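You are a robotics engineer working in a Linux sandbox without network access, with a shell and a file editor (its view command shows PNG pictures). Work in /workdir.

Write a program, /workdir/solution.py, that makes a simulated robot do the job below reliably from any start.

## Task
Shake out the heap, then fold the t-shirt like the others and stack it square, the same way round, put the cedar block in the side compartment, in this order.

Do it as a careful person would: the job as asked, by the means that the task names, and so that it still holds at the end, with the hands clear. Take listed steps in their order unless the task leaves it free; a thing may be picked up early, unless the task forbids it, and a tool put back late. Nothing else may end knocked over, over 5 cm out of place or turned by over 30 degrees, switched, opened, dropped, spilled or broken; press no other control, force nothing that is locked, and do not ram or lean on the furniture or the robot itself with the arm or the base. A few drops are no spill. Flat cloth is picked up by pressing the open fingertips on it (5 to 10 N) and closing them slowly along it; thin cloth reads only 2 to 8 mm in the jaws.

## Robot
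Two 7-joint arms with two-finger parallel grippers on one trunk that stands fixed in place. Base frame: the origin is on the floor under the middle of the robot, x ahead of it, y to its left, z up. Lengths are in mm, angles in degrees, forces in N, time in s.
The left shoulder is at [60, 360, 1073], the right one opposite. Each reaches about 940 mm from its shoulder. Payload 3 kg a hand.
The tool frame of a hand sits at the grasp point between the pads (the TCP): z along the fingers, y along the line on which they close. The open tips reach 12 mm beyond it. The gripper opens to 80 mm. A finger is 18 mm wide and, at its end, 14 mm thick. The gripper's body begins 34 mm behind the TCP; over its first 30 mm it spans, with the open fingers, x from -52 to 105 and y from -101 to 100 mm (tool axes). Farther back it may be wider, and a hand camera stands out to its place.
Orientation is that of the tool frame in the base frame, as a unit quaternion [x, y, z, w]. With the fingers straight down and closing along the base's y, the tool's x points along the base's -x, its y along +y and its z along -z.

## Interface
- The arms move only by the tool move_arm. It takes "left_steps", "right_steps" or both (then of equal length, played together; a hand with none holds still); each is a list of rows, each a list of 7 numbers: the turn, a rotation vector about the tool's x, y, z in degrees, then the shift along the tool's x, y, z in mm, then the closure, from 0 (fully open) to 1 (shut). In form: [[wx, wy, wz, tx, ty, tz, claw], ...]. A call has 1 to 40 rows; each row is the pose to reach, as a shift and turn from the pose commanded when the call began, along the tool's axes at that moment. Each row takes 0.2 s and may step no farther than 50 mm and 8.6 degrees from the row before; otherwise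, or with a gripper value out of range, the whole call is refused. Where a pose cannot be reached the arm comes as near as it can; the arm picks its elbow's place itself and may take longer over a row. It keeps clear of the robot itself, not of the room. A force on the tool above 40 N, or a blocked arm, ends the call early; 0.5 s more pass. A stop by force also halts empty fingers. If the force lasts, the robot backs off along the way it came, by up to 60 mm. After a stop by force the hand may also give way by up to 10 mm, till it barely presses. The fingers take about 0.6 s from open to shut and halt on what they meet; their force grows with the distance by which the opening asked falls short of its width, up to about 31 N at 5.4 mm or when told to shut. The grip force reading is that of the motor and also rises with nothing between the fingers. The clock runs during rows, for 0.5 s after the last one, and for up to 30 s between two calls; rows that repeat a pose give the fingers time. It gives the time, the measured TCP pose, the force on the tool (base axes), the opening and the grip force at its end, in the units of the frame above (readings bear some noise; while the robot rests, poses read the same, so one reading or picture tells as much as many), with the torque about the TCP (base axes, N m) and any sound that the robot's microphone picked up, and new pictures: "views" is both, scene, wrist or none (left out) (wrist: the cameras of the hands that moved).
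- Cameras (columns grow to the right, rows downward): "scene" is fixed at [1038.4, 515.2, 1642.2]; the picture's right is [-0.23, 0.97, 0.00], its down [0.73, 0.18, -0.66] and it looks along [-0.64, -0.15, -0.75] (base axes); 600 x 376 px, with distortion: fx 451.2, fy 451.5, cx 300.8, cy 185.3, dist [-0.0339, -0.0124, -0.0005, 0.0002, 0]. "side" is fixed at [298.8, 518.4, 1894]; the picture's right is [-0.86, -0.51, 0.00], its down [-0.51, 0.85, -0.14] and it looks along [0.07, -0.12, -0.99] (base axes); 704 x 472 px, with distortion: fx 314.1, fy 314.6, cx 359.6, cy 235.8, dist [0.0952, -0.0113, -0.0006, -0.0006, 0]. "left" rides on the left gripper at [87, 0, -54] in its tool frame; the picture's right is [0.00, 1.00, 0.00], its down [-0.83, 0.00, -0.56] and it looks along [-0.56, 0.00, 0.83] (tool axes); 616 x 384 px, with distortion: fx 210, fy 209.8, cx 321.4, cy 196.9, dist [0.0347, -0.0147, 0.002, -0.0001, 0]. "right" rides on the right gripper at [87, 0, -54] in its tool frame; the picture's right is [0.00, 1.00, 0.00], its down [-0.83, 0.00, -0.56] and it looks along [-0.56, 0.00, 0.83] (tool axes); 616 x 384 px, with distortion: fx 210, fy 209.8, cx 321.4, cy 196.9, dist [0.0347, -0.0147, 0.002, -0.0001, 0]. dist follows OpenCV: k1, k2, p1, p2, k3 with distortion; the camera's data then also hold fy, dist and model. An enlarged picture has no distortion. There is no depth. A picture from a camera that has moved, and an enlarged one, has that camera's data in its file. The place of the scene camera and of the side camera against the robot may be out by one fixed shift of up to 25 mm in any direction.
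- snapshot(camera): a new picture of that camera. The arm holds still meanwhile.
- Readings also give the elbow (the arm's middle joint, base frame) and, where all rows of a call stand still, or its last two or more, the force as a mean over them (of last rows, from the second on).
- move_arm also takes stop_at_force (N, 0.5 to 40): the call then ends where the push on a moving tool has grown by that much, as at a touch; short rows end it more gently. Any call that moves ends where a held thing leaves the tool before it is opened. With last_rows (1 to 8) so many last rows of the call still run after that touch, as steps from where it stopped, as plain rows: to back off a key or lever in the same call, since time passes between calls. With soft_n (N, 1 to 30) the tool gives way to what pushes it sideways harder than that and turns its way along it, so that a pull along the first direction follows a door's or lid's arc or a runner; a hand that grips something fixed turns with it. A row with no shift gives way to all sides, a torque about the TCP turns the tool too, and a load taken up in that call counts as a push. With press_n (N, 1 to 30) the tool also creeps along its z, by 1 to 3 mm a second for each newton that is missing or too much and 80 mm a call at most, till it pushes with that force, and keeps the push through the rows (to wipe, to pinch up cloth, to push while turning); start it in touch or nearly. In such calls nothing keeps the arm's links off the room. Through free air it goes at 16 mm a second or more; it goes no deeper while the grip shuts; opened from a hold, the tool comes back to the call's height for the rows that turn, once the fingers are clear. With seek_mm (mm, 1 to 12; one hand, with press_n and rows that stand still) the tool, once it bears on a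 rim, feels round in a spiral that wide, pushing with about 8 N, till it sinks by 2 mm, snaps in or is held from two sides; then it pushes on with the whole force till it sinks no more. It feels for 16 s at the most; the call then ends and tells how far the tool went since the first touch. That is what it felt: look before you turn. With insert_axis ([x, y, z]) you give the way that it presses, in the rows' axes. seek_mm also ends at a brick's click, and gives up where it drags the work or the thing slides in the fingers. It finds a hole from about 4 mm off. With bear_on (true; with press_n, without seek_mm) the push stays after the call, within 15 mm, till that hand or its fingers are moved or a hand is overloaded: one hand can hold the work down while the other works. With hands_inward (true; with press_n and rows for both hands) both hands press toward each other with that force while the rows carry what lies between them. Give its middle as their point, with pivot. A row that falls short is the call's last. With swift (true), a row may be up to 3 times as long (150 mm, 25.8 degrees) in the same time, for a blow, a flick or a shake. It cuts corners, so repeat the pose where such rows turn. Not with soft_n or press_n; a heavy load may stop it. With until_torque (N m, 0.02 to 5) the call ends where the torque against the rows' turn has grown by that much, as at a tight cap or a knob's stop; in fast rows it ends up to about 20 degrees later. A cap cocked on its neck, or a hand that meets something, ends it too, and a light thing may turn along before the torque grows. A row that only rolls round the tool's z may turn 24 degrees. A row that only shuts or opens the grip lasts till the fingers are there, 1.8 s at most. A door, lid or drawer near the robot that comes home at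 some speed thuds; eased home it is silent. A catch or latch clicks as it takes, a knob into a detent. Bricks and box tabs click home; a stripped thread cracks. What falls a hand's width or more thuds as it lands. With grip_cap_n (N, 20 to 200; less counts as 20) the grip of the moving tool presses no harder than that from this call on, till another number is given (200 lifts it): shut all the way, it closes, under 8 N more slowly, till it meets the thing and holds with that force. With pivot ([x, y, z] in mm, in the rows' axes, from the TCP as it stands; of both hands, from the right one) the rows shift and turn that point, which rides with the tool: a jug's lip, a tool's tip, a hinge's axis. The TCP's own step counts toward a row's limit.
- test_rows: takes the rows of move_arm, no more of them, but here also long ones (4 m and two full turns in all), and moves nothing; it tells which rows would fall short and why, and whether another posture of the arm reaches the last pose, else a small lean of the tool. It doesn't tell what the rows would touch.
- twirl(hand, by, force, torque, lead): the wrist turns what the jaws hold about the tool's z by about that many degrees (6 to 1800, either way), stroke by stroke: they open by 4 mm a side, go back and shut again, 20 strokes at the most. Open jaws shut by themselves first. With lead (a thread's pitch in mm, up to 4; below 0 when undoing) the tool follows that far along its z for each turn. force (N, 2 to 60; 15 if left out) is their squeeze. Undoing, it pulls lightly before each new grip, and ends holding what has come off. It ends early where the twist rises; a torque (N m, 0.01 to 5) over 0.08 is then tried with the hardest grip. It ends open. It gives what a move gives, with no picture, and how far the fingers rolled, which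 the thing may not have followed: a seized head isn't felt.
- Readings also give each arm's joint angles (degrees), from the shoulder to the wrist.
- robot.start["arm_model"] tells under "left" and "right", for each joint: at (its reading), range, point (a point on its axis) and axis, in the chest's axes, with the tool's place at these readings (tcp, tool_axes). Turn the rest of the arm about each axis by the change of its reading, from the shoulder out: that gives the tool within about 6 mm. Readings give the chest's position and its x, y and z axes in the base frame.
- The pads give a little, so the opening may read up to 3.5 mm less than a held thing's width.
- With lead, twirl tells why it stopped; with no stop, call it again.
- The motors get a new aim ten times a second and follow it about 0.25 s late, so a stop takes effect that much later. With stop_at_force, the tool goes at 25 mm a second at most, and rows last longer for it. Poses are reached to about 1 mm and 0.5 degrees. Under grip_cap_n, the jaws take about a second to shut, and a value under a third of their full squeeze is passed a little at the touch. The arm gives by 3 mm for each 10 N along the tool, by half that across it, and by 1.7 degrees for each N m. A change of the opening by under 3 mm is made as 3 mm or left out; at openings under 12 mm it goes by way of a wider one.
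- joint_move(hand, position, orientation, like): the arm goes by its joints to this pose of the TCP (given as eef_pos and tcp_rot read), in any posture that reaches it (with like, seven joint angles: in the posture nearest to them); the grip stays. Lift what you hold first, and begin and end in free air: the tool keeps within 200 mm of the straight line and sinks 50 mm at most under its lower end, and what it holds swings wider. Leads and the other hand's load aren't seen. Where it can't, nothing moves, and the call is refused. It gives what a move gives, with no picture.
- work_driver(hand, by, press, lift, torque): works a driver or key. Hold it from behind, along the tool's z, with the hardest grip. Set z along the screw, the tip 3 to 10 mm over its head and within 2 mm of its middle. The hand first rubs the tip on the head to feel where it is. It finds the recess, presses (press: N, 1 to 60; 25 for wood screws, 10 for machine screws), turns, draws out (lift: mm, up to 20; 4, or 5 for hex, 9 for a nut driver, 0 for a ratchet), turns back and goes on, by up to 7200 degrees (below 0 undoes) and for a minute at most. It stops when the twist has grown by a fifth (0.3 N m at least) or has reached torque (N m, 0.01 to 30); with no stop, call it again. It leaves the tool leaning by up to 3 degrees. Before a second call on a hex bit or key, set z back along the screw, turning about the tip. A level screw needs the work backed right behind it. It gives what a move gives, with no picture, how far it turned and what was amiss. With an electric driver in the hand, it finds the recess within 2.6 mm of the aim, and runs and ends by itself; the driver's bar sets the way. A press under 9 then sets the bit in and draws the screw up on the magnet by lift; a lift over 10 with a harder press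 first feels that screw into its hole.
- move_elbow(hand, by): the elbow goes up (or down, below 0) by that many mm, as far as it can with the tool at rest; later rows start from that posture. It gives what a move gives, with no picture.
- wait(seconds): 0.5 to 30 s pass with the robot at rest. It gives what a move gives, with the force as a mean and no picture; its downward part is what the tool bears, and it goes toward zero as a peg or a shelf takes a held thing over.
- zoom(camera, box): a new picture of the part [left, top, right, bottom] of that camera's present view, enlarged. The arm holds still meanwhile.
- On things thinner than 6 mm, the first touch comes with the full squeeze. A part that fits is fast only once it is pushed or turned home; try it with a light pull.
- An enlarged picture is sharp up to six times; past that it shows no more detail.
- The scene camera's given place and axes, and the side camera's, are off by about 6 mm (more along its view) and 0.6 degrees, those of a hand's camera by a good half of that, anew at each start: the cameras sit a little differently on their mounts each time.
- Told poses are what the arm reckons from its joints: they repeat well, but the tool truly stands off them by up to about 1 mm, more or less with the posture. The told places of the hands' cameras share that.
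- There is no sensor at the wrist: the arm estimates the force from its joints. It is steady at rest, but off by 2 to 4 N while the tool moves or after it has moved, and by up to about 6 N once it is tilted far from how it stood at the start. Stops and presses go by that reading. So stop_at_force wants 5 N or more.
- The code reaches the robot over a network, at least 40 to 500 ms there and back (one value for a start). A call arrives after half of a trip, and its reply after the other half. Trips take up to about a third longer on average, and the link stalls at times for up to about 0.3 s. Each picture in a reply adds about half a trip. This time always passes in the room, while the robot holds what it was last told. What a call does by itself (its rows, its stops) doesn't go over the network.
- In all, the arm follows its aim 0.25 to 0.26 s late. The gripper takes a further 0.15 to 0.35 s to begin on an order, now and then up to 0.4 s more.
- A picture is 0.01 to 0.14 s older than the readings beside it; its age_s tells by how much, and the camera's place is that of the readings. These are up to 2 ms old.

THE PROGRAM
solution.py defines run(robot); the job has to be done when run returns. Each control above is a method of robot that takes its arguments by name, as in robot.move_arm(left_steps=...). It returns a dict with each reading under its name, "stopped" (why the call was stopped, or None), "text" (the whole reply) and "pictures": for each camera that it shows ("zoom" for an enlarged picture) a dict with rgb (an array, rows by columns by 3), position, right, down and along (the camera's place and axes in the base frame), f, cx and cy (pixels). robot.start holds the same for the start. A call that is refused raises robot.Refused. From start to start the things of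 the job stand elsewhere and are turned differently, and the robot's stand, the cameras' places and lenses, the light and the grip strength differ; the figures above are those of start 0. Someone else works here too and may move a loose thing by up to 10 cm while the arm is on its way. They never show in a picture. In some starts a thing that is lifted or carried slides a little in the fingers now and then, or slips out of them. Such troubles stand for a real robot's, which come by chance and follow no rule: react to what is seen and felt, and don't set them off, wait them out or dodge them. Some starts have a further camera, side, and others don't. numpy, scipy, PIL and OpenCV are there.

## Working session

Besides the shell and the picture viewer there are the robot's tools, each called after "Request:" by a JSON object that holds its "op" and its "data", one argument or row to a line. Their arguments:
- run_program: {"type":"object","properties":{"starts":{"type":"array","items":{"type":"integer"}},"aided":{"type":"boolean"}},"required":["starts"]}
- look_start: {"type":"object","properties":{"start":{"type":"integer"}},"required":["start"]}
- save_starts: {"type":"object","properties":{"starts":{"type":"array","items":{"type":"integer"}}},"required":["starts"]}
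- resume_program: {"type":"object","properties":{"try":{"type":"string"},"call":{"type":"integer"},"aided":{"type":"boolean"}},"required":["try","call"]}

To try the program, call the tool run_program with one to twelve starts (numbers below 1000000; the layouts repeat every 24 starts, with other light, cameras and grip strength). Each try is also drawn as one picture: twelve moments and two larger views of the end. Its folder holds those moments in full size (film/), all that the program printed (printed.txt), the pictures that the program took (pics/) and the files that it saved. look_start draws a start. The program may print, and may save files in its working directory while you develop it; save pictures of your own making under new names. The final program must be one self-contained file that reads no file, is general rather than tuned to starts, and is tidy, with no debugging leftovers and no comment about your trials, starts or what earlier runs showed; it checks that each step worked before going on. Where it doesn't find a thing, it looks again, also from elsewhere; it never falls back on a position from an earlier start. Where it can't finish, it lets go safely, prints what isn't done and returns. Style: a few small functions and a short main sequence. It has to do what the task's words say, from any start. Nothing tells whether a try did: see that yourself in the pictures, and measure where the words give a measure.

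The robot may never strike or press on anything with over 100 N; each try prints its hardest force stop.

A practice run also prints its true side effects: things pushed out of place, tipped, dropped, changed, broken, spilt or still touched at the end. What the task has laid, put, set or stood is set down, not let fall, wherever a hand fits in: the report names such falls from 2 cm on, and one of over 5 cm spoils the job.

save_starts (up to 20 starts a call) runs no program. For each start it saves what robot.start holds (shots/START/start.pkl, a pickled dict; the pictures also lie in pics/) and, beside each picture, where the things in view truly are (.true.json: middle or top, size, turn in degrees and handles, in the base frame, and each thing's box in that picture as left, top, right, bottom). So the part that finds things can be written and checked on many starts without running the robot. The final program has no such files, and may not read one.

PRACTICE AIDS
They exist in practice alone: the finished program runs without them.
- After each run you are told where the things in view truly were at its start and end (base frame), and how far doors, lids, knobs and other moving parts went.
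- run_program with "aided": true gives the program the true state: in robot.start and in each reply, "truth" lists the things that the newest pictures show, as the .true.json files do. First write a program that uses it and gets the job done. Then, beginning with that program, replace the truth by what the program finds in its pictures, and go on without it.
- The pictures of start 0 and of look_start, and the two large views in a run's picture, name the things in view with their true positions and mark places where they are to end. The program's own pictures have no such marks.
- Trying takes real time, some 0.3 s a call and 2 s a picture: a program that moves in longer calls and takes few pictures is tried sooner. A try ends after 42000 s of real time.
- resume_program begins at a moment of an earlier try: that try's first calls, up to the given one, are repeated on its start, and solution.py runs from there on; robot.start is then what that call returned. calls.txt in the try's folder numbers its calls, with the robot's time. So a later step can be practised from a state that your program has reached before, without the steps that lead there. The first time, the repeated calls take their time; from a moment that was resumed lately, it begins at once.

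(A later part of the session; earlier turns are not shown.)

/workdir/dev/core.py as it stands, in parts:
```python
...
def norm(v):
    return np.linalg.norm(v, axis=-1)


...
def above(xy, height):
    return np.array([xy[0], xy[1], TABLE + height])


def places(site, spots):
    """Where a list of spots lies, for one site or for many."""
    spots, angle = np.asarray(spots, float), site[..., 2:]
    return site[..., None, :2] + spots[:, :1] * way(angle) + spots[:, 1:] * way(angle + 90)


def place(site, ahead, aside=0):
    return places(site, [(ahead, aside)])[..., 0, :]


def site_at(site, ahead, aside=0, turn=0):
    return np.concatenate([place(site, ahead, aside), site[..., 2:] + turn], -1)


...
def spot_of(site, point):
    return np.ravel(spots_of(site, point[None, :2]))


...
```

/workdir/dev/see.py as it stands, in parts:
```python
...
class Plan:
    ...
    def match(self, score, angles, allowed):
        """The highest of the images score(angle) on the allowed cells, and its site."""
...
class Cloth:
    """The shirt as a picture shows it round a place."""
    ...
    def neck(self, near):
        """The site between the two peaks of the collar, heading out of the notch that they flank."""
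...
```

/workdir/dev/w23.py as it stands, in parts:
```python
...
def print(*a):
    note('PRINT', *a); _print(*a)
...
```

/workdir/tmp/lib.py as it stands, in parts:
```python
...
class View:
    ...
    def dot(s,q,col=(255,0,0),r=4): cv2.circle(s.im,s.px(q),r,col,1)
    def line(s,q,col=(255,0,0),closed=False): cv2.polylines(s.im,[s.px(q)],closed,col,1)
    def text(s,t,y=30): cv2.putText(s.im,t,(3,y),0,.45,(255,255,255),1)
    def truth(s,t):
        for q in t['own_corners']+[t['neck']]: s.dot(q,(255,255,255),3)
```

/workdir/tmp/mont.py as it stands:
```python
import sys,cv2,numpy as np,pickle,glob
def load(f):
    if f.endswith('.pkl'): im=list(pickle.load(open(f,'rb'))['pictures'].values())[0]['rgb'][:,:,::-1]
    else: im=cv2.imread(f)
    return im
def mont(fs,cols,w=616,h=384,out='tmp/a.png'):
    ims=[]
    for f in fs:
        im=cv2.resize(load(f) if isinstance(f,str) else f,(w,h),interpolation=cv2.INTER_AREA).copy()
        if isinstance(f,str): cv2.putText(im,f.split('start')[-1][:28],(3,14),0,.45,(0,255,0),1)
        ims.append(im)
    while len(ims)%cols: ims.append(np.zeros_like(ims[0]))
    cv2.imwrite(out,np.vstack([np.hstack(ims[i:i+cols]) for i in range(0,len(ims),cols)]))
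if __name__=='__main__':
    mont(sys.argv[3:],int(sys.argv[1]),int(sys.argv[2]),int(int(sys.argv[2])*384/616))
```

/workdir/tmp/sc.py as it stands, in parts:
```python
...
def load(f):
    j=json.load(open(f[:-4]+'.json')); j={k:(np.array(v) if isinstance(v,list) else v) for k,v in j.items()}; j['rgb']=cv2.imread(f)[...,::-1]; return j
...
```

```bash
cd /workdir && cut -c1-150 runs/023_start207/log.txt | awk 'NR<=175'
```

```text
  #1 snapshot left [[598, -551, 781], [636, -606, 781], [660, -640, 785], [545, -488, 781]] [ 625 -671  781] 0.24 853.0
  #2 snapshot right [[598, -551, 781], [636, -606, 781], [660, -640, 785], [545, -488, 781]] [ 625 -671  781] 0.24 853.0
  #3 t=2.0 (8) 3 R[ 677 -399 1182] F[-1  3  0] o80.0 j[ -4  26   1  64  -2 108  -3] 
  #4 t=4.5 (14) 5 L[ 677  397 1183] F[1 1 0] o80.0 j[  2  26  -7  63   2 108  -5] 
  #5 t=6.1 (19) 1 L[ 677  398 1182] F[1 1 0] o80.0 j[  2  26  -7  64   2 108  -5] R[ 677 -398 1182] F[-2  2  1] o80.0 j[ -4  26   1  64  -2 108  -3] 
  #6 snapshot left [[598, -551, 781], [636, -606, 781], [660, -640, 785], [545, -488, 781]] [ 625 -671  781] 0.24 853.0
  #7 snapshot right [[598, -551, 781], [636, -606, 781], [660, -640, 785], [545, -488, 781]] [ 625 -671  781] 0.24 853.0
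  #8 t=9.0 (29) 6 L[ 677  397 1182] F[0 0 1] o80.0 j[ 12  10 -16  90  -2  80  82] R[ 655  -55 1193] F[-2  0  0] o80.0 j[16 27 12 63  5 95 27] 
  #9 snapshot left [[598, -551, 781], [636, -606, 781], [660, -640, 785], [545, -488, 781]] [ 625 -671  781] 0.24 853.0
  #10 snapshot right [[598, -551, 781], [636, -606, 781], [660, -640, 785], [545, -488, 781]] [ 625 -671  781] 0.24 853.0
  #11 t=12.1 (42) 5 L[ 700  540 1150] F[-1 -1  1] o80.0 j[ -8  31 -12  62   6  99  -3] R[ 677 -394 1183] F[-2  2  1] o80.0 j[ -4  26   1  63  -2 108  
  #12 snapshot left [[598, -551, 781], [636, -606, 781], [660, -640, 785], [545, -488, 781]] [ 625 -671  781] 0.24 853.0
  #13 snapshot right [[598, -551, 781], [636, -606, 781], [660, -640, 785], [545, -488, 781]] [ 625 -671  781] 0.24 853.0
  #14 zoom left [[598, -551, 781], [636, -606, 781], [660, -640, 785], [545, -488, 781]] [ 625 -671  781] 0.24 853.0
tray 0.132 [703.3 485.5 258.5]
blocks (0.14, ([568.5, 845.5,   0. ])) (0.52, ([ 593., -201.,  170.])) (0.09, ([848.5, 632. , 170. ])) (0.44, ([ 593. , -204.5,  170. ])) (0.1, ([887.
bench [703.3 485.5 258.5] [701.7 514.8 350.5] [ 617.4 -568.9] [ 593. -201.  170.]
site [ 684.4   51.    35.9  599.   309.2 -144.2] [ 35  31 254  29 281 224  54 189 123  42  38  29  25  42  93  82 187 241  42  28]
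  #15 t=25.9 (118) 3 R[ 616 -569 1243] F[-1  2  2] o80.0 j[-16  18  -7  67   2 108  -2] 
  #16 zoom right [[598, -551, 781], [636, -606, 781], [660, -640, 785], [545, -488, 781]] [ 625 -671  781] 0.24 853.0
  #17 t=28.5 (129) 4 R[ 616 -564  923] F[-3  0  1] o80.0 j[-14  18  -6 118   2  44  -2] 
  #18 t=29.5 (142) 2 R[ 615 -561  862] F[-2  2  0] o80.0 j[-14  25  -6 118   4  37  -2] 
  #19 t=31.7 (234) 3 R[ 616 -561  823] F[-2  2  2] o80.0 j[-15  30  -5 118   5  33  -3] 
  #20 t=34.6 (404) 1 R[ 616 -562  822] F[-1  0  3] o11.8 j[-15  29  -5 118   5  33  -3] 
site [ 652.6 -388.8  -95.2] [213 204 206  40  90  49 662 125]
run-up 0 0 0
  #21 move_arm None [[572, -488, 1106], [555, -536, 1114], [682, -585, 1278], [533, -536, 1233]] [ 647 -617 1247] 0.13 1371.0
  #21 t=38.3 (605) 12 R[ 614 -562 1350] F[0 1 0] o11.8 j[-14  12  -8  62   2 103  -1] 
  #22 move_arm None [[573, -487, 1106], [554, -538, 1113], [682, -586, 1278], [532, -538, 1232]] [ 645 -617 1246] 0.12 1371.0
  #22 t=41.0 (759) 8 R[ 615 -562 1350] F[-2  2  1] o11.8 j[-14  12  -8  62   2 103  -1] 
  #23 move_arm None [[589, -330, 781], [588, -376, 782], [724, -388, 938], [570, -392, 891]] [ 699 -429  905] 0.13 1032.0
  #23 t=44.3 (980) 13 R[ 653 -389 1011] F[-2  1  2] o11.5 j[ -3  10   0 116   0  51   0] 
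  #24 move_arm None [[588, -488, 783], [589, -516, 781], [686, -682, 793], [546, -644, 781]] [ 679 -683  782] 0.28 834.0
  #24 t=47.8 (1241) 14 R[ 621 -737  812] F[-2  2  5] o11.8 j[-28  41  -6 100   7  36 -36] 
  #25 t=50.5 (1405) 1 R[ 622 -738  815] F[-2  0  0] o23.7 j[-28  41  -6 100   7  37 -36] 
  #26 t=52.6 (1475) 4 R[ 618 -735  939] F[-2  1  0] o80.0 j[-27  28  -8 100   5  49 -34] 
  #27 t=53.8 (1479) 3 R[ 701 -525 1048] F[-2  0  1] o80.0 j[-11  38  -5  64   3  99  -2] 
  #28 zoom right [[575, -524, 783], [579, -552, 781], [694, -727, 781], [549, -698, 781]] [ 689 -767  784] 0.33 850.0
tip right [ 587.3 -545.4] 32 [0.]
  #29 t=55.6 (1485) 2 R[ 586 -545  935] F[-1  2  0] o40.0 j[-12  12  -8 124   2  44  -2] 
  #30 t=57.4 (1499) 6 R[ 588 -545  803] F[-2  2  1] o40.0 j[-13  28  -6 124   6  28  -4] 
  #31 t=60.4 (1582) 8 R[ 589 -546  796] F[-2  0  8] o3.8 j[-13  29  -6 124   6  27  -4] 
site [620.3 199.1 -60.6] [108 129 190  62  75 342  91 196]
run-up 40 150 11
  #32 move_arm None [[576, -530, 1330], [587, -507, 1091], [691, -516, 883], [524, -555, 1015]] [ 586 -583  929] 0.12 1349.0
  #32 t=64.2 (1673) 13 R[ 588 -546 1347] F[-1  0 -2] o3.5 j[-11   5  -9  72   1 100   0] 
  #33 move_arm None [[577, -531, 1331], [585, -506, 1091], [677, -518, 878], [521, -547, 1017]] [ 572 -569  929] 0.11 1350.0
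  #33 t=66.7 (1729) 8 R[ 589 -547 1347] F[-3  3  0] o3.5 j[-11   5  -9  72   1 100   0] 
  #34 move_arm None [[463, 252, 1239], [449, 257, 1004], [514, 317, 788], [453, 178, 934]] [500 205 845] 0.11 1262.0
  #34 t=71.8 (1854) 22 R[ 482  252 1256] F[-1  3  0] o3.5 j[ 35  26  30  65 -15  71  17] 
  #35 move_arm None [[762, -93, 978], [669, 9, 789], [667, 231, 782], [711, 7, 781]] [714 107 785] 0.23 993.0
  #35 t=75.4 (1952) 15 R[783 -88 991] F[-2  2  3] o3.5 j[  8  47  20  63 -15  69 -18] 
  #36 t=77.3 (2001) 5 L[ 692  137 1050] F[ 2 -1  0] o80.0 j[18 38  3 64 -2 97  1] 
  #37 zoom left [[762, -94, 977], [669, 9, 788], [667, 231, 782], [711, 7, 781]] [714 107 785] 0.23 993.0
tip left [672.8 222. ] 32 [0.]
  #38 t=78.8 (2049) 2 L[673 224 935] F[-1  0  1] o40.0 j[ 12  22   1 109   0  49   0] 
  #39 t=81.4 (2138) 6 L[673 222 804] F[0 0 0] o40.0 j[ 12  36   1 109   0  35   0] 
  #40 t=84.0 (2227) 8 L[674 222 796] F[0 0 8] o2.6 j[ 12  37   1 109  -1  34   0] 
site [577.4 184.3 -44.2] [ 60 131 226  45  62 210  86]
  #41 move_arm None [[774, -112, 1191], [706, 76, 1047], [657, 248, 1192], [768, -46, 878]] [708 180 966] 0.21 1215.0
  #41 t=87.2 (2339) 10 L[ 669  243 1206] F[0 1 1] o2.6 j[10  9  1 87  0 81 -2] R[ 791 -108 1209] F[-2  1 -1] o3.5 j[  7  35  21  55 -13  74 -21] 
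  #42 move_arm None [[506, -1, 1197], [643, 147, 1046], [778, 260, 1197], [548, 55, 877]] [738 190 969] 0.22 1213.0
  #42 t=90.6 (2443) 13 L[ 779  247 1210] F[-2  0  1] o2.6 j[  5  33   6  53  -4  88 -66] R[ 520  -18 1210] F[ 0  1 -2] o3.5 j[15  0 22 99  0 78 55] 
  #43 t=94.1 (2550) 2 L[ 826  296 1210] F[-3 -2  0] o2.6 j[  2  37   6  49  -4  80 -70] R[ 471  -67 1209] F[0 3 0] o3.5 j[ 14 -13  19 113   5  77  50]
taut 372 509
  #44 t=94.9 (2573) 1 L[ 822  294 1209] F[-3  0 -1] o2.6 j[  2  34   6  53  -4  77 -70] R[ 476  -64 1211] F[0 3 1] o3.5 j[ 14 -12  20 112   4  77  50]
  #45 move_arm None [[462, -48, 1199], [605, 92, 1048], [824, 306, 1197], [571, 30, 915]] [741 191 998] 0.18 1214.0
  #45 t=97.4 (2644) 8 L[ 822  294 1210] F[-3  1  1] o2.6 j[  1  34   6  53  -4  77 -70] R[ 475  -65 1212] F[ 1  4 -1] o3.5 j[ 14 -12  20 111   4  77  
  #46 move_arm None [[535, -115, 891], [640, 62, 787], [894, 234, 892], [512, 82, 781]] [739 195 782] 0.43 908.0
  #46 t=101.0 (2741) 15 L[893 222 905] F[-4  0  2] o2.6 j[  6  62   6  49  -6  53 -65] R[ 548 -132  904] F[-2  3  1] o3.5 j[  9  12  16 132  -6  34  4
  #47 t=102.3 (2777) 1 L[892 223 904] F[-2  2  1] o24.3 j[  6  62   6  50  -6  53 -65] 
  #48 t=104.2 (2826) 4 L[ 881  224 1033] F[1 3 1] o79.7 j[  6  53   6  47  -6  65 -65] 
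  #49 t=106.0 (2874) 6 L[ 689  134 1051] F[0 0 1] o79.7 j[20 35  0 69  0 92  0] 
  #50 zoom left [[535, -117, 890], [619, 48, 794], [829, 43, 827], [495, 88, 781]] [732 170 782] 0.49 905.0
tip left [634.  144.9] 32 [0.]
  #51 t=107.6 (2922) 2 L[633 145 935] F[0 1 1] o39.7 j[ 22  20  -2 112   1  48  -1] 
  #52 t=109.4 (2972) 6 L[635 145 804] F[0 0 1] o39.7 j[ 22  34  -1 112   1  33  -1] 
  #53 t=112.2 (3049) 8 L[636 144 794] F[-1  1  7] o2.2 j[ 22  36  -1 112   1  32  -1] 
site [869.9  47.9 167.5] [ 54 116 262  30  69 209 112 211  31]
  #54 move_arm None [[533, -122, 1237], [603, 72, 1188], [707, 154, 925], [550, 143, 1125]] [ 637  155 1156] 0.28 1252.0
  #54 t=116.1 (3157) 11 L[ 638  146 1246] F[1 1 0] o2.2 j[20 10  0 80  0 87  0] R[ 546 -139 1250] F[-1  1  0] o3.5 j[  8  -7  16 101   2  83  41] 
  #55 move_arm None [[668, -48, 1236], [732, 152, 1183], [803, 242, 927], [654, 225, 1129]] [ 747  244 1160] 0.27 1251.0
  #55 t=117.9 (3203) 4 L[ 747  229 1250] F[-1  1  0] o2.2 j[13 28 -4 55  2 91 -5] R[ 682  -64 1249] F[2 0 0] o3.5 j[15 30 18 52 -9 97 42] 
  #56 t=120.5 (3270) 2 L[ 754  266 1251] F[ 1 -1  1] o2.2 j[10 28 -4 54  3 92 -8] R[ 673 -102 1249] F[0 4 1] o3.5 j[11 22 17 64 -6 92 39] stopped in r
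taut 300 377
  #57 t=121.3 (3290) 1 L[ 753  262 1250] F[-1  0  1] o2.2 j[11 28 -4 54  2 92 -8] R[ 675  -97 1250] F[-1  2  1] o3.5 j[11 23 17 62 -7 93 39] 
  #58 move_arm None [[660, -82, 1237], [758, -8, 1014], [803, 210, 926], [693, 191, 1137]] [ 759  268 1155] 0.24 1253.0
  #58 t=124.0 (3351) 8 L[ 753  262 1250] F[-1  0 -3] o2.2 j[10 28 -4 54  1 92 -8] R[ 674  -97 1251] F[-2  2 -1] o3.5 j[12 23 16 63 -6 93 39] 
  #59 move_arm None [[503, -43, 788], [789, -11, 797], [920, 197, 787], [622, 198, 781]] [691 303 782] 0.76 805.0
  #59 t=129.6 (3567) 24 L[594 295 802] F[2 0 1] o2.2 j[ 11  25  -3 131   4  20 -11] R[517 -59 802] F[-1  2  1] o3.5 j[ 18  27  14 129 -16  22  57] 
  #60 t=130.9 (3623) 1 L[594 295 802] F[2 1 0] o24.0 j[ 11  25  -3 131   4  21 -11] R[517 -59 801] F[-1  1  1] o24.6 j[ 18  27  14 129 -16  22  57] 
  #61 t=132.8 (3666) 4 L[592 296 931] F[ 1  2 -1] o79.7 j[ 12   8  -5 132   1  37  -9] R[516 -60 931] F[-2  3  1] o79.7 j[ 14  10  20 130  -6  38  50]
  #62 t=135.5 (3673) 6 R[ 677 -398 1182] F[-2  0 -1] o79.7 j[ -7  26   6  64  -3 108  -2] 
  #63 t=137.2 (3677) 4 L[ 643  112 1236] F[ 0  0 -1] o79.7 j[21 20  4 67 -1 98  1] 
  #64 zoom left [[495, -44, 808], [789, -11, 797], [920, 197, 788], [621, 193, 781]] [688 299 782] 0.76 808.0
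flat 0.85 [683.9 109.6  81. ]
  #65 zoom left [[495, -44, 808], [789, -11, 797], [920, 197, 788], [621, 193, 781]] [688 299 782] 0.76 808.0
band [-19 -14   0  -1  36  57  50  25  24   1  -9  -4  -7  -7  -5  -3]
AGAIN the hem does not lie flat ['  File "solution.py", line 1167, in stack_shirt', '                      ~~~~~~~~~~~~^^^^^^^', '    raise Failure("t
PRINT Beginning the shirt again: the hem does not lie flat.
  #66 t=139.1 (3686) 3 L[ 785  268 1077] F[-2  2  2] o79.7 j[ 9 35 -3 67  2 77 -1] 
  #67 zoom left [[495, -44, 808], [789, -11, 797], [920, 197, 788], [621, 193, 781]] [688 299 782] 0.76 808.0
tip left [831.6 253. ] 32 [10.5]
  #68 t=140.8 (3692) 2 L[832 253 932] F[1 2 1] o39.7 j[ 9 53 -2 57  2 69 -1] 
  #69 t=142.7 (3697) 6 L[831 253 804] F[ 0  2 -1] o39.7 j[ 9 64 -2 58  2 59  0] 
  #70 t=146.3 (3779) 8 L[832 252 794] F[-2  0  8] o2.6 j[ 9 65 -2 57  2 58  0] 
site [ 610.8 -102.2   50.8] [181  85  73  53  92 193  72]
run-up -40 150 11
  #71 move_arm None [[876, 216, 852], [839, 178, 978], [812, 222, 1287], [808, 289, 958]] [ 864  301 1201] 0.11 1353.0
  #71 t=150.3 (3873) 13 L[ 835  252 1345] F[-2  2 -3] o2.6 j[ 9 27 -2 56  1 59  0] 
  #72 move_arm None [[868, 223, 853], [846, 178, 977], [812, 222, 1288], [811, 284, 958]] [ 864  298 1202] 0.11 1353.0
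  #72 t=153.1 (3928) 8 L[ 835  252 1345] F[-2  4 -2] o2.6 j[ 9 27 -1 56  1 59  0] 
  #73 move_arm None [[491, -149, 760], [468, -177, 868], [435, -173, 1185], [441, -66, 869]] [ 499  -82 1111] 0.11 1249.0
  #73 t=157.0 (4011) 16 L[ 461 -128 1249] F[1 2 0] o2.6 j[33  3 18 94 -1 66 11] 
  #74 move_arm None [[559, -60, 782], [701, -24, 790], [888, 141, 787], [649, 60, 792]] [846 166 781] 0.32 825.0
  #74 t=162.3 (4158) 23 L[832 169 810] F[-2  0  2] o2.6 j[ 11  66   6  54  -6  58 -24] 
  #75 t=163.5 (4197) 1 L[832 169 810] F[-2  1  2] o23.4 j[ 11  66   6  54  -6  58 -24] 
  #76 t=165.4 (4231) 4 L[830 170 940] F[-2  2  0] o80.0 j[ 11  54   6  55  -6  68 -24] 
  #77 t=167.0 (4235) 5 L[ 701  540 1149] F[ 0 -1  1] o80.0 j[-10  31 -10  61   5  99  -3] 
  #78 t=169.5 (4240) 5 R[ 676  -14 1066] F[-2  2 -1] o79.7 j[ 18  36  17  68 -10  84   4] 
  #79 zoom right [[559, -60, 782], [701, -24, 789], [896, 145, 788], [649, 60, 792]] [845 165 782] 0.32 826.0
tip right [576.5 -52.1] 32 [0.]
  #80 t=170.9 (4246) 2 R[576 -52 933] F[-2  2  0] o39.7 j[ 11  20  21 115 -10  47   7] 
  #81 t=172.7 (4263) 6 R[577 -52 804] F[-2  2  0] o39.7 j[ 14  34  16 115 -16  33  10] 
  #82 t=180.9 (4500) 8 R[578 -51 794] F[-4  1 10] o5.8 j[ 15  36  16 114 -16  32  11] 
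site [620.3 199.1 -60.6] [108 129 190  62  75 342  91 196]
run-up 40 150 11
  #83 move_arm None [[558, -63, 1331], [599, 59, 1071], [573, -52, 846], [594, -20, 1032]] [595 -41 936] 0.1 1348.0
  #83 t=184.8 (4605) 13 R[ 578  -50 1346] F[-1  1  1] o3.2 j[ 14  17  23  57  -7 105   3] 
  #84 move_arm None [[558, -64, 1331], [596, 24, 1060], [580, -13, 849], [615, -31, 1021]] [594 -29 930] 0.09 1348.0
  #84 t=187.7 (4670) 8 R[ 579  -51 1345] F[-2  0  0] o3.2 j[ 14  16  23  57  -7 105   3] 
  #85 move_arm None [[467, 240, 1235], [497, 311, 973], [480, 267, 764], [525, 246, 937]] [505 251 846] 0.1 1262.0
  #85 t=190.8 (4739) 12 R[ 480  253 1256] F[-2  2 -1] o3.2 j[ 36  26  29  65 -15  71  17] 
  #86 move_arm None [[766, -104, 973], [749, 92, 826], [621, 243, 787], [761, 8, 781]] [703 133 784] 0.26 990.0
  #86 t=195.4 (4860) 16 R[782 -86 988] F[-3  2 -1] o3.2 j[  8  47  20  63 -16  70 -18] 
  #87 t=197.4 (4909) 5 L[ 694  139 1050] F[0 0 1] o80.0 j[16 38  5 63 -3 97  2] 
  #88 zoom left [[766, -104, 973], [749, 92, 826], [621, 243, 787], [761, 8, 781]] [703 133 784] 0.26 990.0
tip left [637.5 229.5] 32 [0.]
  #89 t=199.7 (4969) 2 L[638 228 933] F[1 1 2] o40.0 j[ 10  18   3 117  -1  46   1] 
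  #90 t=202.2 (5032) 6 L[637 231 805] F[-1  1  1] o40.0 j[ 10  32   2 118  -2  31   1] 
  #91 t=206.2 (5143) 8 L[638 230 796] F[0 1 9] o2.9 j[ 10  33   2 117  -2  30   1] 
site [577.4 184.3 -44.2] [ 60 131 226  45  62 210  86]
  #92 move_arm None [[779, -120, 1190], [732, 130, 1117], [616, 256, 1191], [806, -27, 896]] [707 189 963] 0.22 1215.0
  #92 t=209.5 (5228) 10 L[ 630  246 1207] F[ 0  2 -1] o2.9 j[ 9  2  3 97  0 79 -1] R[ 791 -103 1210] F[-1  1  0] o3.2 j[  7  35  21  55 -14  74 -21] 
  #93 move_arm None [[490, -15, 1196], [713, 118, 1115], [791, 271, 1194], [572, 20, 892]] [757 163 964] 0.22 1212.0
  #93 t=212.9 (5311) 14 L[ 784  254 1210] F[0 0 0] o2.9 j[  4  30   7  58  -4  83 -72] R[ 513  -25 1210] F[-1  1  0] o3.2 j[ 14  -2  22 101   1  78  6
  #94 t=216.0 (5381) 2 L[ 826  297 1210] F[-3  1  0] o2.9 j[  1  36   6  50  -4  79 -76] R[ 472  -68 1210] F[-2  2  0] o3.2 j[ 10 -13  23 112   5  77 
taut 387 509
  #95 t=216.8 (5396) 1 L[ 823  294 1210] F[-1  0  0] o2.9 j[  2  35   6  52  -4  78 -75] R[ 475  -64 1210] F[-2  2  0] o3.2 j[ 10 -13  23 112   5  77 
  #96 move_arm None [[453, -54, 1196], [666, 42, 1069], [831, 310, 1194], [576, 9, 917]] [744 176 990] 0.18 1212.0
  #96 t=219.5 (5458) 8 L[ 823  294 1211] F[-3  2  0] o2.9 j[  1  35   6  52  -4  78 -75] R[ 476  -64 1210] F[-1  2 -1] o3.2 j[ 10 -12  23 112   5  77 
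  #97 move_arm None [[526, -123, 890], [714, -12, 782], [900, 237, 888], [515, 49, 782]] [736 181 782] 0.43 906.0
  #97 t=223.3 (5542) 15 L[892 221 904] F[-1  0  1] o2.9 j[  6  62   6  50  -6  54 -70] R[ 549 -133  904] F[-2  3 -2] o3.2 j[  5  12  19 132  -7  34  5
  #98 t=224.6 (5571) 1 L[892 222 904] F[-1  1  2] o24.0 j[  6  62   6  50  -6  54 -70] 
  #99 t=226.5 (5619) 4 L[ 880  223 1033] F[-1  0  0] o80.0 j[  6  53   7  48  -6  65 -70] 
  #100 t=229.1 (5693) 6 L[ 689  134 1051] F[ 1 -2  1] o80.0 j[20 35  0 69  0 92  0] 
  #101 zoom left [[526, -122, 890], [708, -33, 781], [914, 128, 785], [503, 52, 781]] [732 165 782] 0.47 907.0
tip left [645.1 137.3] 32 [0.]
  #102 t=230.4 (5731) 2 L[646 137 935] F[0 1 2] o40.0 j[ 23  22  -2 109   1  49   0] 
  #103 t=233.0 (5806) 6 L[644 136 805] F[-2  0  2] o40.0 j[ 22  36  -1 110   1  34  -1] 
  #104 t=236.4 (5906) 8 L[646 136 794] F[-1  0  7] o0.0 j[ 22  37  -1 109   1  33  -1] 
  #105 t=238.3 (5964) 1 L[646 135 794] F[0 0 2] o49.3 j[ 22  37  -1 109   1  33  -1] 
  #106 t=239.1 (5990) 1 L[644 137 800] F[-1  0  1] o49.6 j[ 22  36  -1 110   1  34  -1] 
  #107 t=242.5 (6098) 9 L[646 137 794] F[1 0 9] o2.6 j[ 22  37  -1 109   1  34  -1] 
site [869.9  47.9 167.5] [ 54 116 262  30  69 209 112 211  31]
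  #108 move_arm None [[525, -127, 1236], [609, -139, 982], [706, 158, 943], [580, 121, 1122]] [ 638  169 1160] 0.2 1252.0
  #108 t=246.6 (6217) 11 L[ 648  143 1246] F[0 1 0] o2.6 j[20 12  0 78  0 87 -1] R[ 548 -137 1250] F[-2  0 -1] o3.2 j[  4  -6  19 100   2  83  47] 
  #109 move_arm None [[657, -57, 1235], [752, -61, 981], [819, 239, 952], [686, 198, 1124]] [ 737  251 1164] 0.22 1253.0
  #109 t=248.9 (6270) 4 L[ 746  226 1251] F[0 1 0] o2.6 j[14 28 -4 55  2 92 -4] R[ 681  -64 1250] F[-1  2  1] o3.2 j[ 13  30  21  52 -10  97  46] 
  #110 t=251.8 (6348) 2 L[ 755  269 1249] F[-1 -4  2] o2.6 j[10 28 -4 54  3 92 -8] R[ 672 -104 1249] F[-1  5  2] o3.8 j[ 8 21 21 66 -7 91 42] stopped 
taut 297 382
  #111 t=252.6 (6374) 1 L[ 754  265 1250] F[-1 -3  1] o2.6 j[11 28 -5 54  2 92 -7] R[ 674 -100 1250] F[-1  4  2] o3.5 j[ 9 23 20 63 -8 92 43] 
  #112 move_arm None [[650, -93, 1235], [763, -65, 997], [812, 243, 944], [686, 179, 1158]] [ 752  278 1158] 0.21 1251.0
  #112 t=255.4 (6446) 8 L[ 754  264 1250] F[ 0 -1  0] o2.6 j[10 28 -4 54  1 92 -6] R[ 674 -100 1250] F[-2  3 -1] o3.5 j[10 22 19 64 -8 92 43] 
  #113 move_arm None [[491, -57, 789], [788, -88, 794], [911, 225, 783], [593, 190, 781]] [676 307 782] 0.73 807.0
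```

```bash
cd /workdir && cat > tmp/sh.py <<'EOF'
# pictures of the near-shoulder pick
import sys; sys.path[:0]=['/workdir','/workdir/tmp']
from lib import *
ims=[]; data=[]
for run in sys.argv[1:]:
  for d in sorted(glob.glob(f'runs/{run}_start*')):
    n=int(d.split('start')[1]); L=open(d+'/log.txt').read().split('\n'); z=None; site=None; taut=None; arm=False
    for i,l in enumerate(L):
        if m:=re.match(r'  #(\d+) zoom',l): z=int(m[1])
        if l.startswith('site'): s=np.array(re.findall(r'-?[\d.]+',l.split(']')[0]),float)
        if l.startswith('taut') and not arm and (taut is None): taut=int(l.split()[2]); site=s; arm=True
        if l.startswith('AGAIN'): taut=None; arm=False
        if l.startswith('tip') and arm:
            arm=False
            if taut<488 or not l.startswith('tip left'): continue
            r=pickle.load(open(glob.glob(f'{d}/{z:03d}_*.pkl')[0],'rb')); pic=list(r['pictures'].values())[0]
            t=next(t for t in r['truth'] if t['name']=='yellow t-shirt')
            pt=np.array(re.findall(r'-?[\d.]+',l)[:2],float)
            res=next((x[:40] for x in L[i:] if x.startswith(('AGAIN','neck'))),'')
            data.append((f'{run}:{n}/{z}',pic,t,site,pt,res[:4] if res.startswith('neck') else res[6:26]))
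pickle.dump(data,open('tmp/sh.pkl','wb')); print(len(data))
EOF
python3 tmp/sh.py 019 023
cat > tmp/sh2.py <<'EOF'
import sys; sys.path[:0]=['/workdir','/workdir/tmp']
from lib import *
ims=[]
for name,pic,t,site,pt,res in pickle.load(open('tmp/sh.pkl','rb')):
    s=site_at(site,80,25,180); c=Cloth(pic,above(s,8),300); v=View(pic,above(s,8),230,300,name); v.truth(t); v.dot(pt); v.text(res)
    v.line(places(s,[(0,0),(150,0)]),(255,255,0))
    N=np.array(t['neck'][:2]); txt=f'{name:14} {res:22} true neck {spot_of(s,N)} pick {norm(pt-N):.0f}'
    try:
        k=c.neck(place(s,0,-95)); v.dot(k,(0,0,255),6); txt+=f' found {spot_of(s,k)} err {norm(k[:2]-N):.0f} pick {norm(pt-k[:2]):.0f}'
    except Failure: pass
    print(txt); ims.append(v.im)
mont(ims,7,260,260)
EOF
python3 tmp/sh2.py
```

```text
39
019:169/50     neck                   true neck [-12.7 -85.9] pick 111 found [ -3.5 -95.2] err 13 pick 115
019:169/237    neck                   true neck [ -28.9 -125.3] pick 154 found [ -32.5 -144.6] err 20 pick 173
019:170/50     neck                   true neck [-13.  -77.9] pick 116 found [  3.5 -87.9] err 19 pick 115
019:170/215    the shirt does not l   true neck [-105.3  -99. ] pick 123
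019:171/51     stopped in row 4 (le   true neck [-45.  -45.3] pick 79 found [-37.8 -50.1] err 9 pick 78
019:171/198    the hem does not lie   true neck [-67.2 -71. ] pick 118 found [-42.5 -79. ] err 26 pick 109
019:171/251    neck                   true neck [-78.3 -55.7] pick 101
019:172/50     neck                   true neck [-24.6 -80.3] pick 106 found [-15.3 -87.5] err 12 pick 109
019:172/161    neck                   true neck [ -41.4 -107.4] pick 137 found [ -33.7 -112.9] err 9 pick 138
019:173/90     the shirt lies the w   true neck [-125.8  -82.6] pick 130
019:173/141    the shirt does not l   true neck [-186.9  -85.9] pick 135
019:173/191    the shirt does not l   true neck [-71.1 -30.3] pick 52
019:173/242    the collar does not    true neck [ -1.1 211.7] pick 205
019:176/50     neck                   true neck [ -31.8 -123. ] pick 158 found [ -25.6 -133.6] err 12 pick 164
019:176/258    the shirt lies the w   true neck [-81.8 240.3] pick 256
019:177/50     neck                   true neck [-41.8 -81.5] pick 119 found [-30.  -90.5] err 15 pick 120
019:178/93     the shirt lies the w   true neck [-21.5 219.8] pick 231
019:178/186    the shirt does not l   true neck [-72.3 -57.4] pick 83
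019:179/50     neck                   true neck [-32.3 -78. ] pick 110
019:179/206    neck                   true neck [ -0.9 -78.8] pick 103 found [  4.7 -86.4] err 9 pick 107
019:181/76     neck                   true neck [-60.5 -94.7] pick 141 found [ -53.2 -100.5] err 9 pick 142
019:183/90     neck                   true neck [-51.8 -72.8] pick 108 found [-40.4 -80.7] err 14 pick 108
023:193/50     the hem does not lie   true neck [-23.6 -84.3] pick 113 found [-13.2 -89.9] err 12 pick 113
023:193/101    neck                   true neck [-114.3 -135.1] pick 193
023:194/50     neck                   true neck [-45.2 -80. ] pick 114 found [-36.4 -92.5] err 15 pick 121
023:194/158    neck                   true neck [-138.  -103.1] pick 155
023:195/51     neck                   true neck [-83.8 -82.2] pick 133 found [-34.  -64.6] err 53 pick 89
023:195/159    neck                   true neck [-22.5 -82.6] pick 106
023:196/50     neck                   true neck [-22.1 -80.8] pick 96 found [-17.7 -89.7] err 10 pick 103
023:196/158    the shirt lies the w   true neck [-167.1  -92.9] pick 143
023:197/50     neck                   true neck [-152.7  -62.9] pick 149
023:200/50     neck                   true neck [-30.6 -47.9] pick 84 found [-23.9 -57.4] err 12 pick 88
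023:200/158    the hem does not lie   true neck [-139.9 -111.2] pick 163 found [-41.  -64.3] err 109 pick 70
023:203/50     the collar does not    true neck [-19.2 -61.8] pick 85 found [ -6.9 -76.1] err 19 pick 92
023:203/156    the collar does not    true neck [-76.8 203.1] pick 214
023:205/50     neck                   true neck [-14.1 -71.4] pick 100 found [ -4.5 -81.4] err 14 pick 104
023:206/50     neck                   true neck [ -32.1 -120.5] pick 156
023:207/50     the hem does not lie   true neck [-40.8 -72.5] pick 101 found [-38.3 -86.4] err 14 pick 112
023:207/101    neck                   true neck [-44.3 -68.9] pick 91 found [-43.  -79.5] err 11 pick 100
```

View /workdir/tmp/a.png

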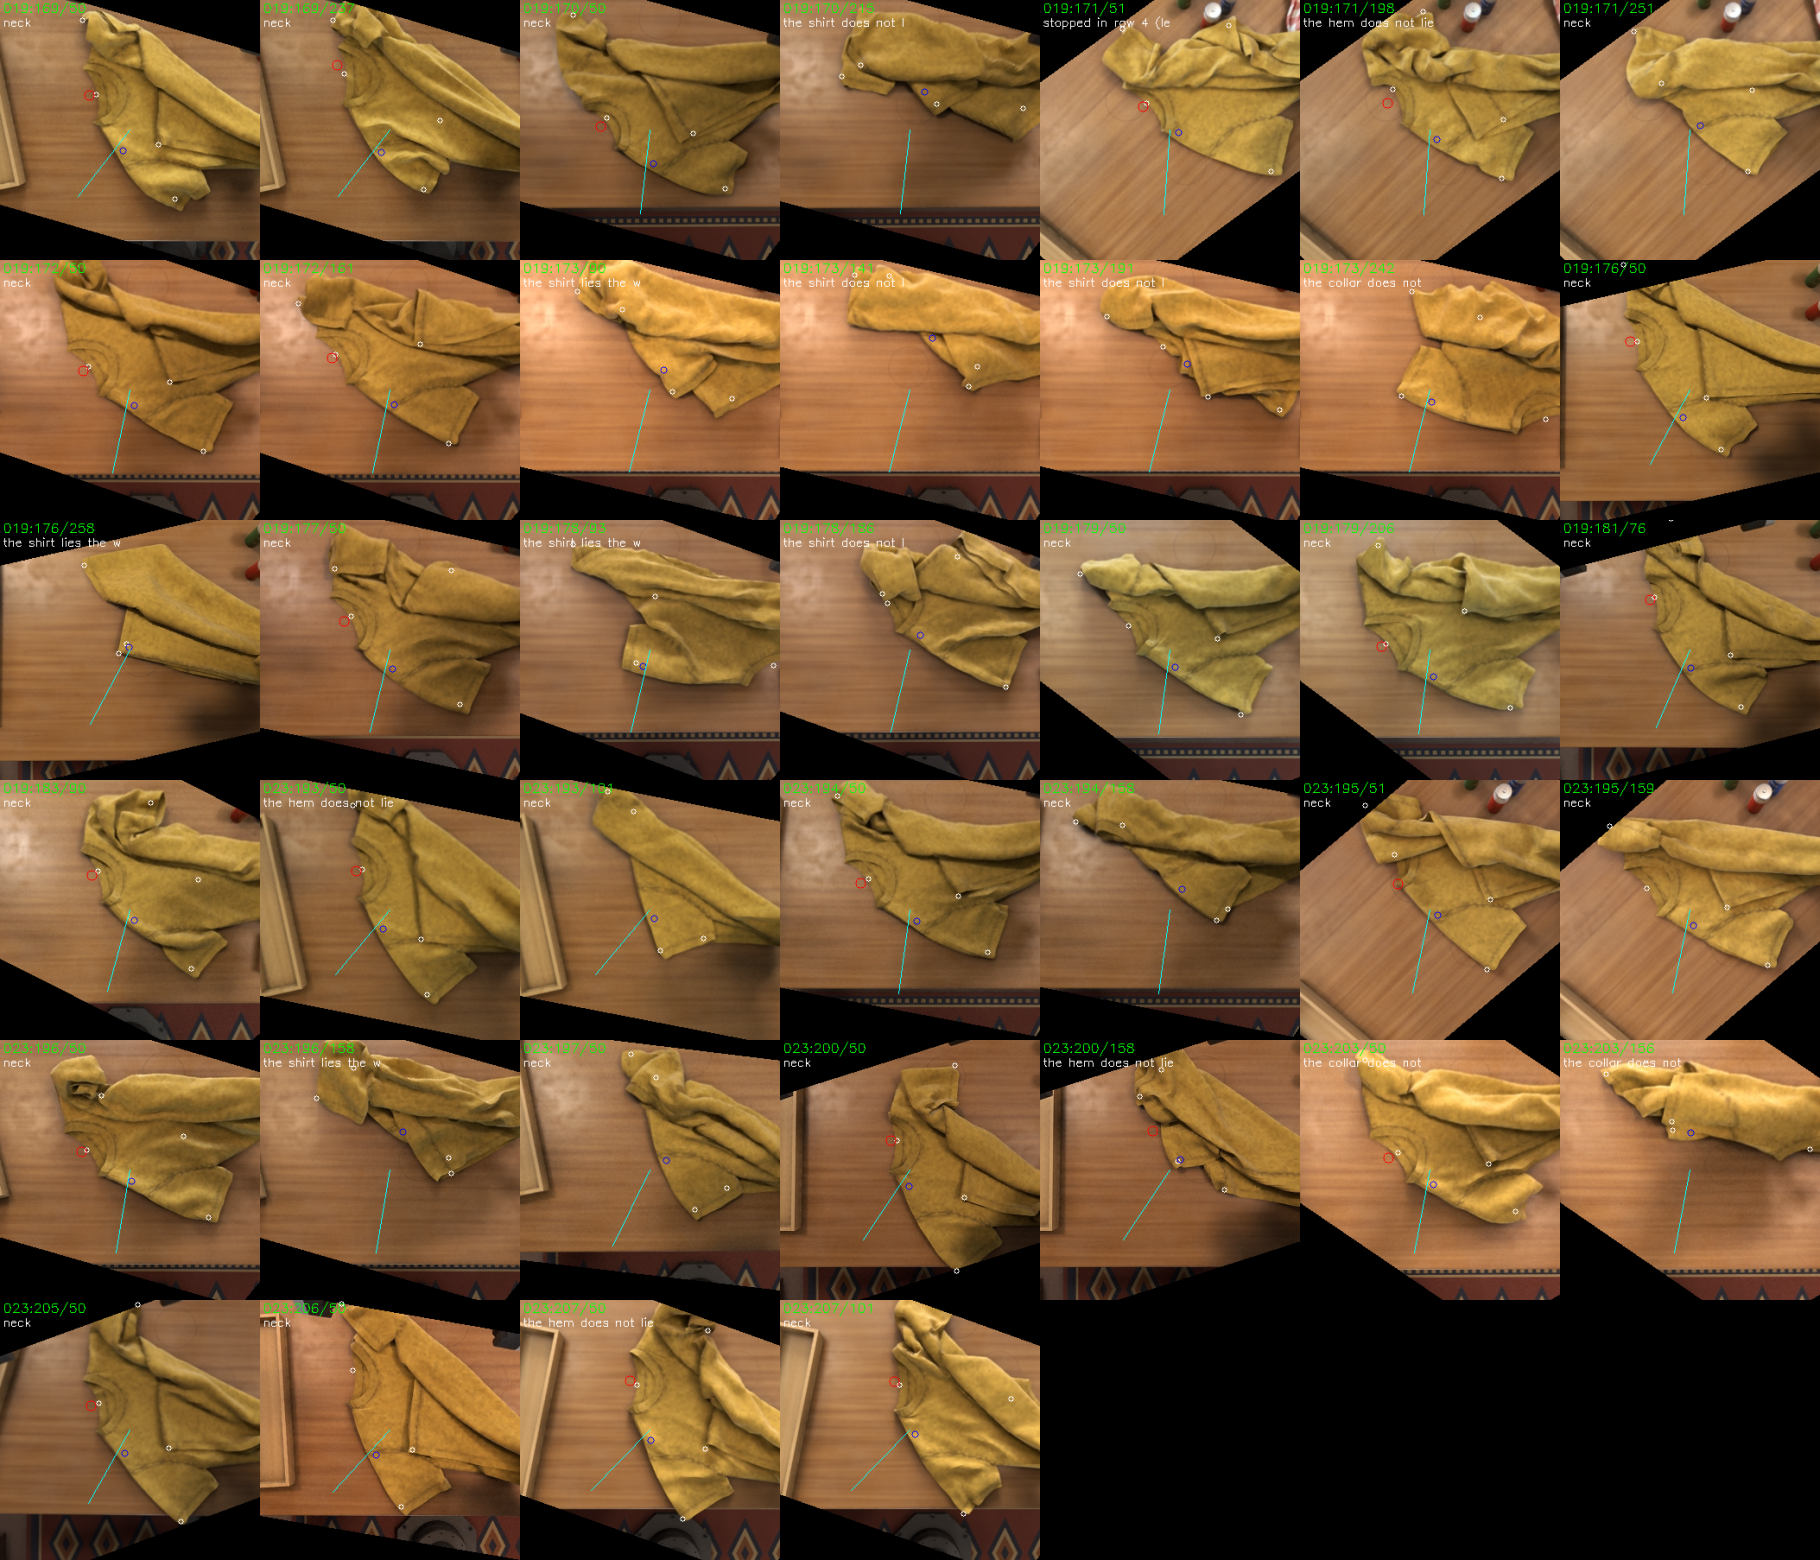

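```bash
cd /workdir && cat tmp/v3.py | head -40; cat tmp/hp.py | head -40; python3 tmp/v3.py 023 flat 260 7 2>&1 | tail -5
```

```text
from lib import *
run=sys.argv[1]; key=sys.argv[2]; W=int(sys.argv[3]); cols=int(sys.argv[4])
lv,half={'flat':(6,330),'strip':(12,260),'stack':(60,170),'tip':(8,260)}[key.split()[0]]
ims=[]
for name,pic,t,l in shots(run,key,1,[int(a) for a in sys.argv[5:]] or None):
    plan=Plan(pic,pic['position']+pic['along']*((pic['position'][2]-TABLE-lv)/-pic['along'][2]),700,4); c=plan.xy[largest(plan.yellow,3)].mean(0)
    v=View(pic,above(c,lv),half,W,name)
    if t:
        for k,q in enumerate(t['own_corners']): cv2.putText(v.im,'HHSS'[k]+str(k),tuple(int(a) for a in v.px(q)),0,.4,(255,0,0),1)
        v.truth(t)
    if key.startswith('tip'):
        q=[float(a) for a in re.search(r'\[(.*?)\]',l)[1].split()]; v.dot(q,(0,0,255),6); v.text(l[:9])
    if key=='flat': v.text(l[:9])
    ims.append(cv2.resize(v.im,(W,W)))
while len(ims)%cols: ims.append(0*ims[0])
cv2.imwrite('tmp/a.png',np.vstack([np.hstack(ims[i:i+cols]) for i in range(0,len(ims),cols)])); print(len(ims))
# the hem pinch of fold_sides, close up
from lib import *
def hands(l): return {h:(np.array(p.split(),float),float(o),np.array(j.split(),float)) for h,p,o,j in re.findall(r'([LR])\[(.*?)\].*? o([\d.]+) j\[(.*?)\]',l)}
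ims=[];W=300
for run in sys.argv[2:]:
  for d in sorted(glob.glob(f'runs/{run}_start*')):
    n=int(d.split('start')[1]); L=open(d+'/log.txt').read().split('\n')
    for i,l in enumerate(L):
      if l.startswith('neck'):
        f=max(j for j in range(i) if L[j].startswith('flat')); z=[int(m[1]) for x in L[:f] if (m:=re.match(r'  #(\d+) zoom',x))][-1]
        pic=pickle.load(open(glob.glob(f'{d}/{z:03d}_*.pkl')[0],'rb'))['pictures']['zoom']; H=sys.argv[1]
        g=next((x for x in L[i:i+14] if len(hands(x))==2 and hands(x)[H][1]<15),None)
        if not g: continue
        p,o,j=hands(g)[H]; h={'L':'left','R':'right'}[H]; s=np.array([*p[:2],azimuth(h,p)+SIDE[h]*j[6]])
        v=View(pic,above(p,6),110,W,f'{n}/{z} o{o}')
        for sg in(1,-1): v.line(places(s,[(-9,20*sg),(9,20*sg),(9,34*sg),(-9,34*sg)]),(0,0,255),True)
        ims.append(cv2.resize(v.im,(W,W)))
while len(ims)%6: ims.append(0*ims[0])
cv2.imwrite('tmp/a.png',np.vstack([np.hstack(ims[i:i+6]) for i in range(0,len(ims),6)]))
28
```

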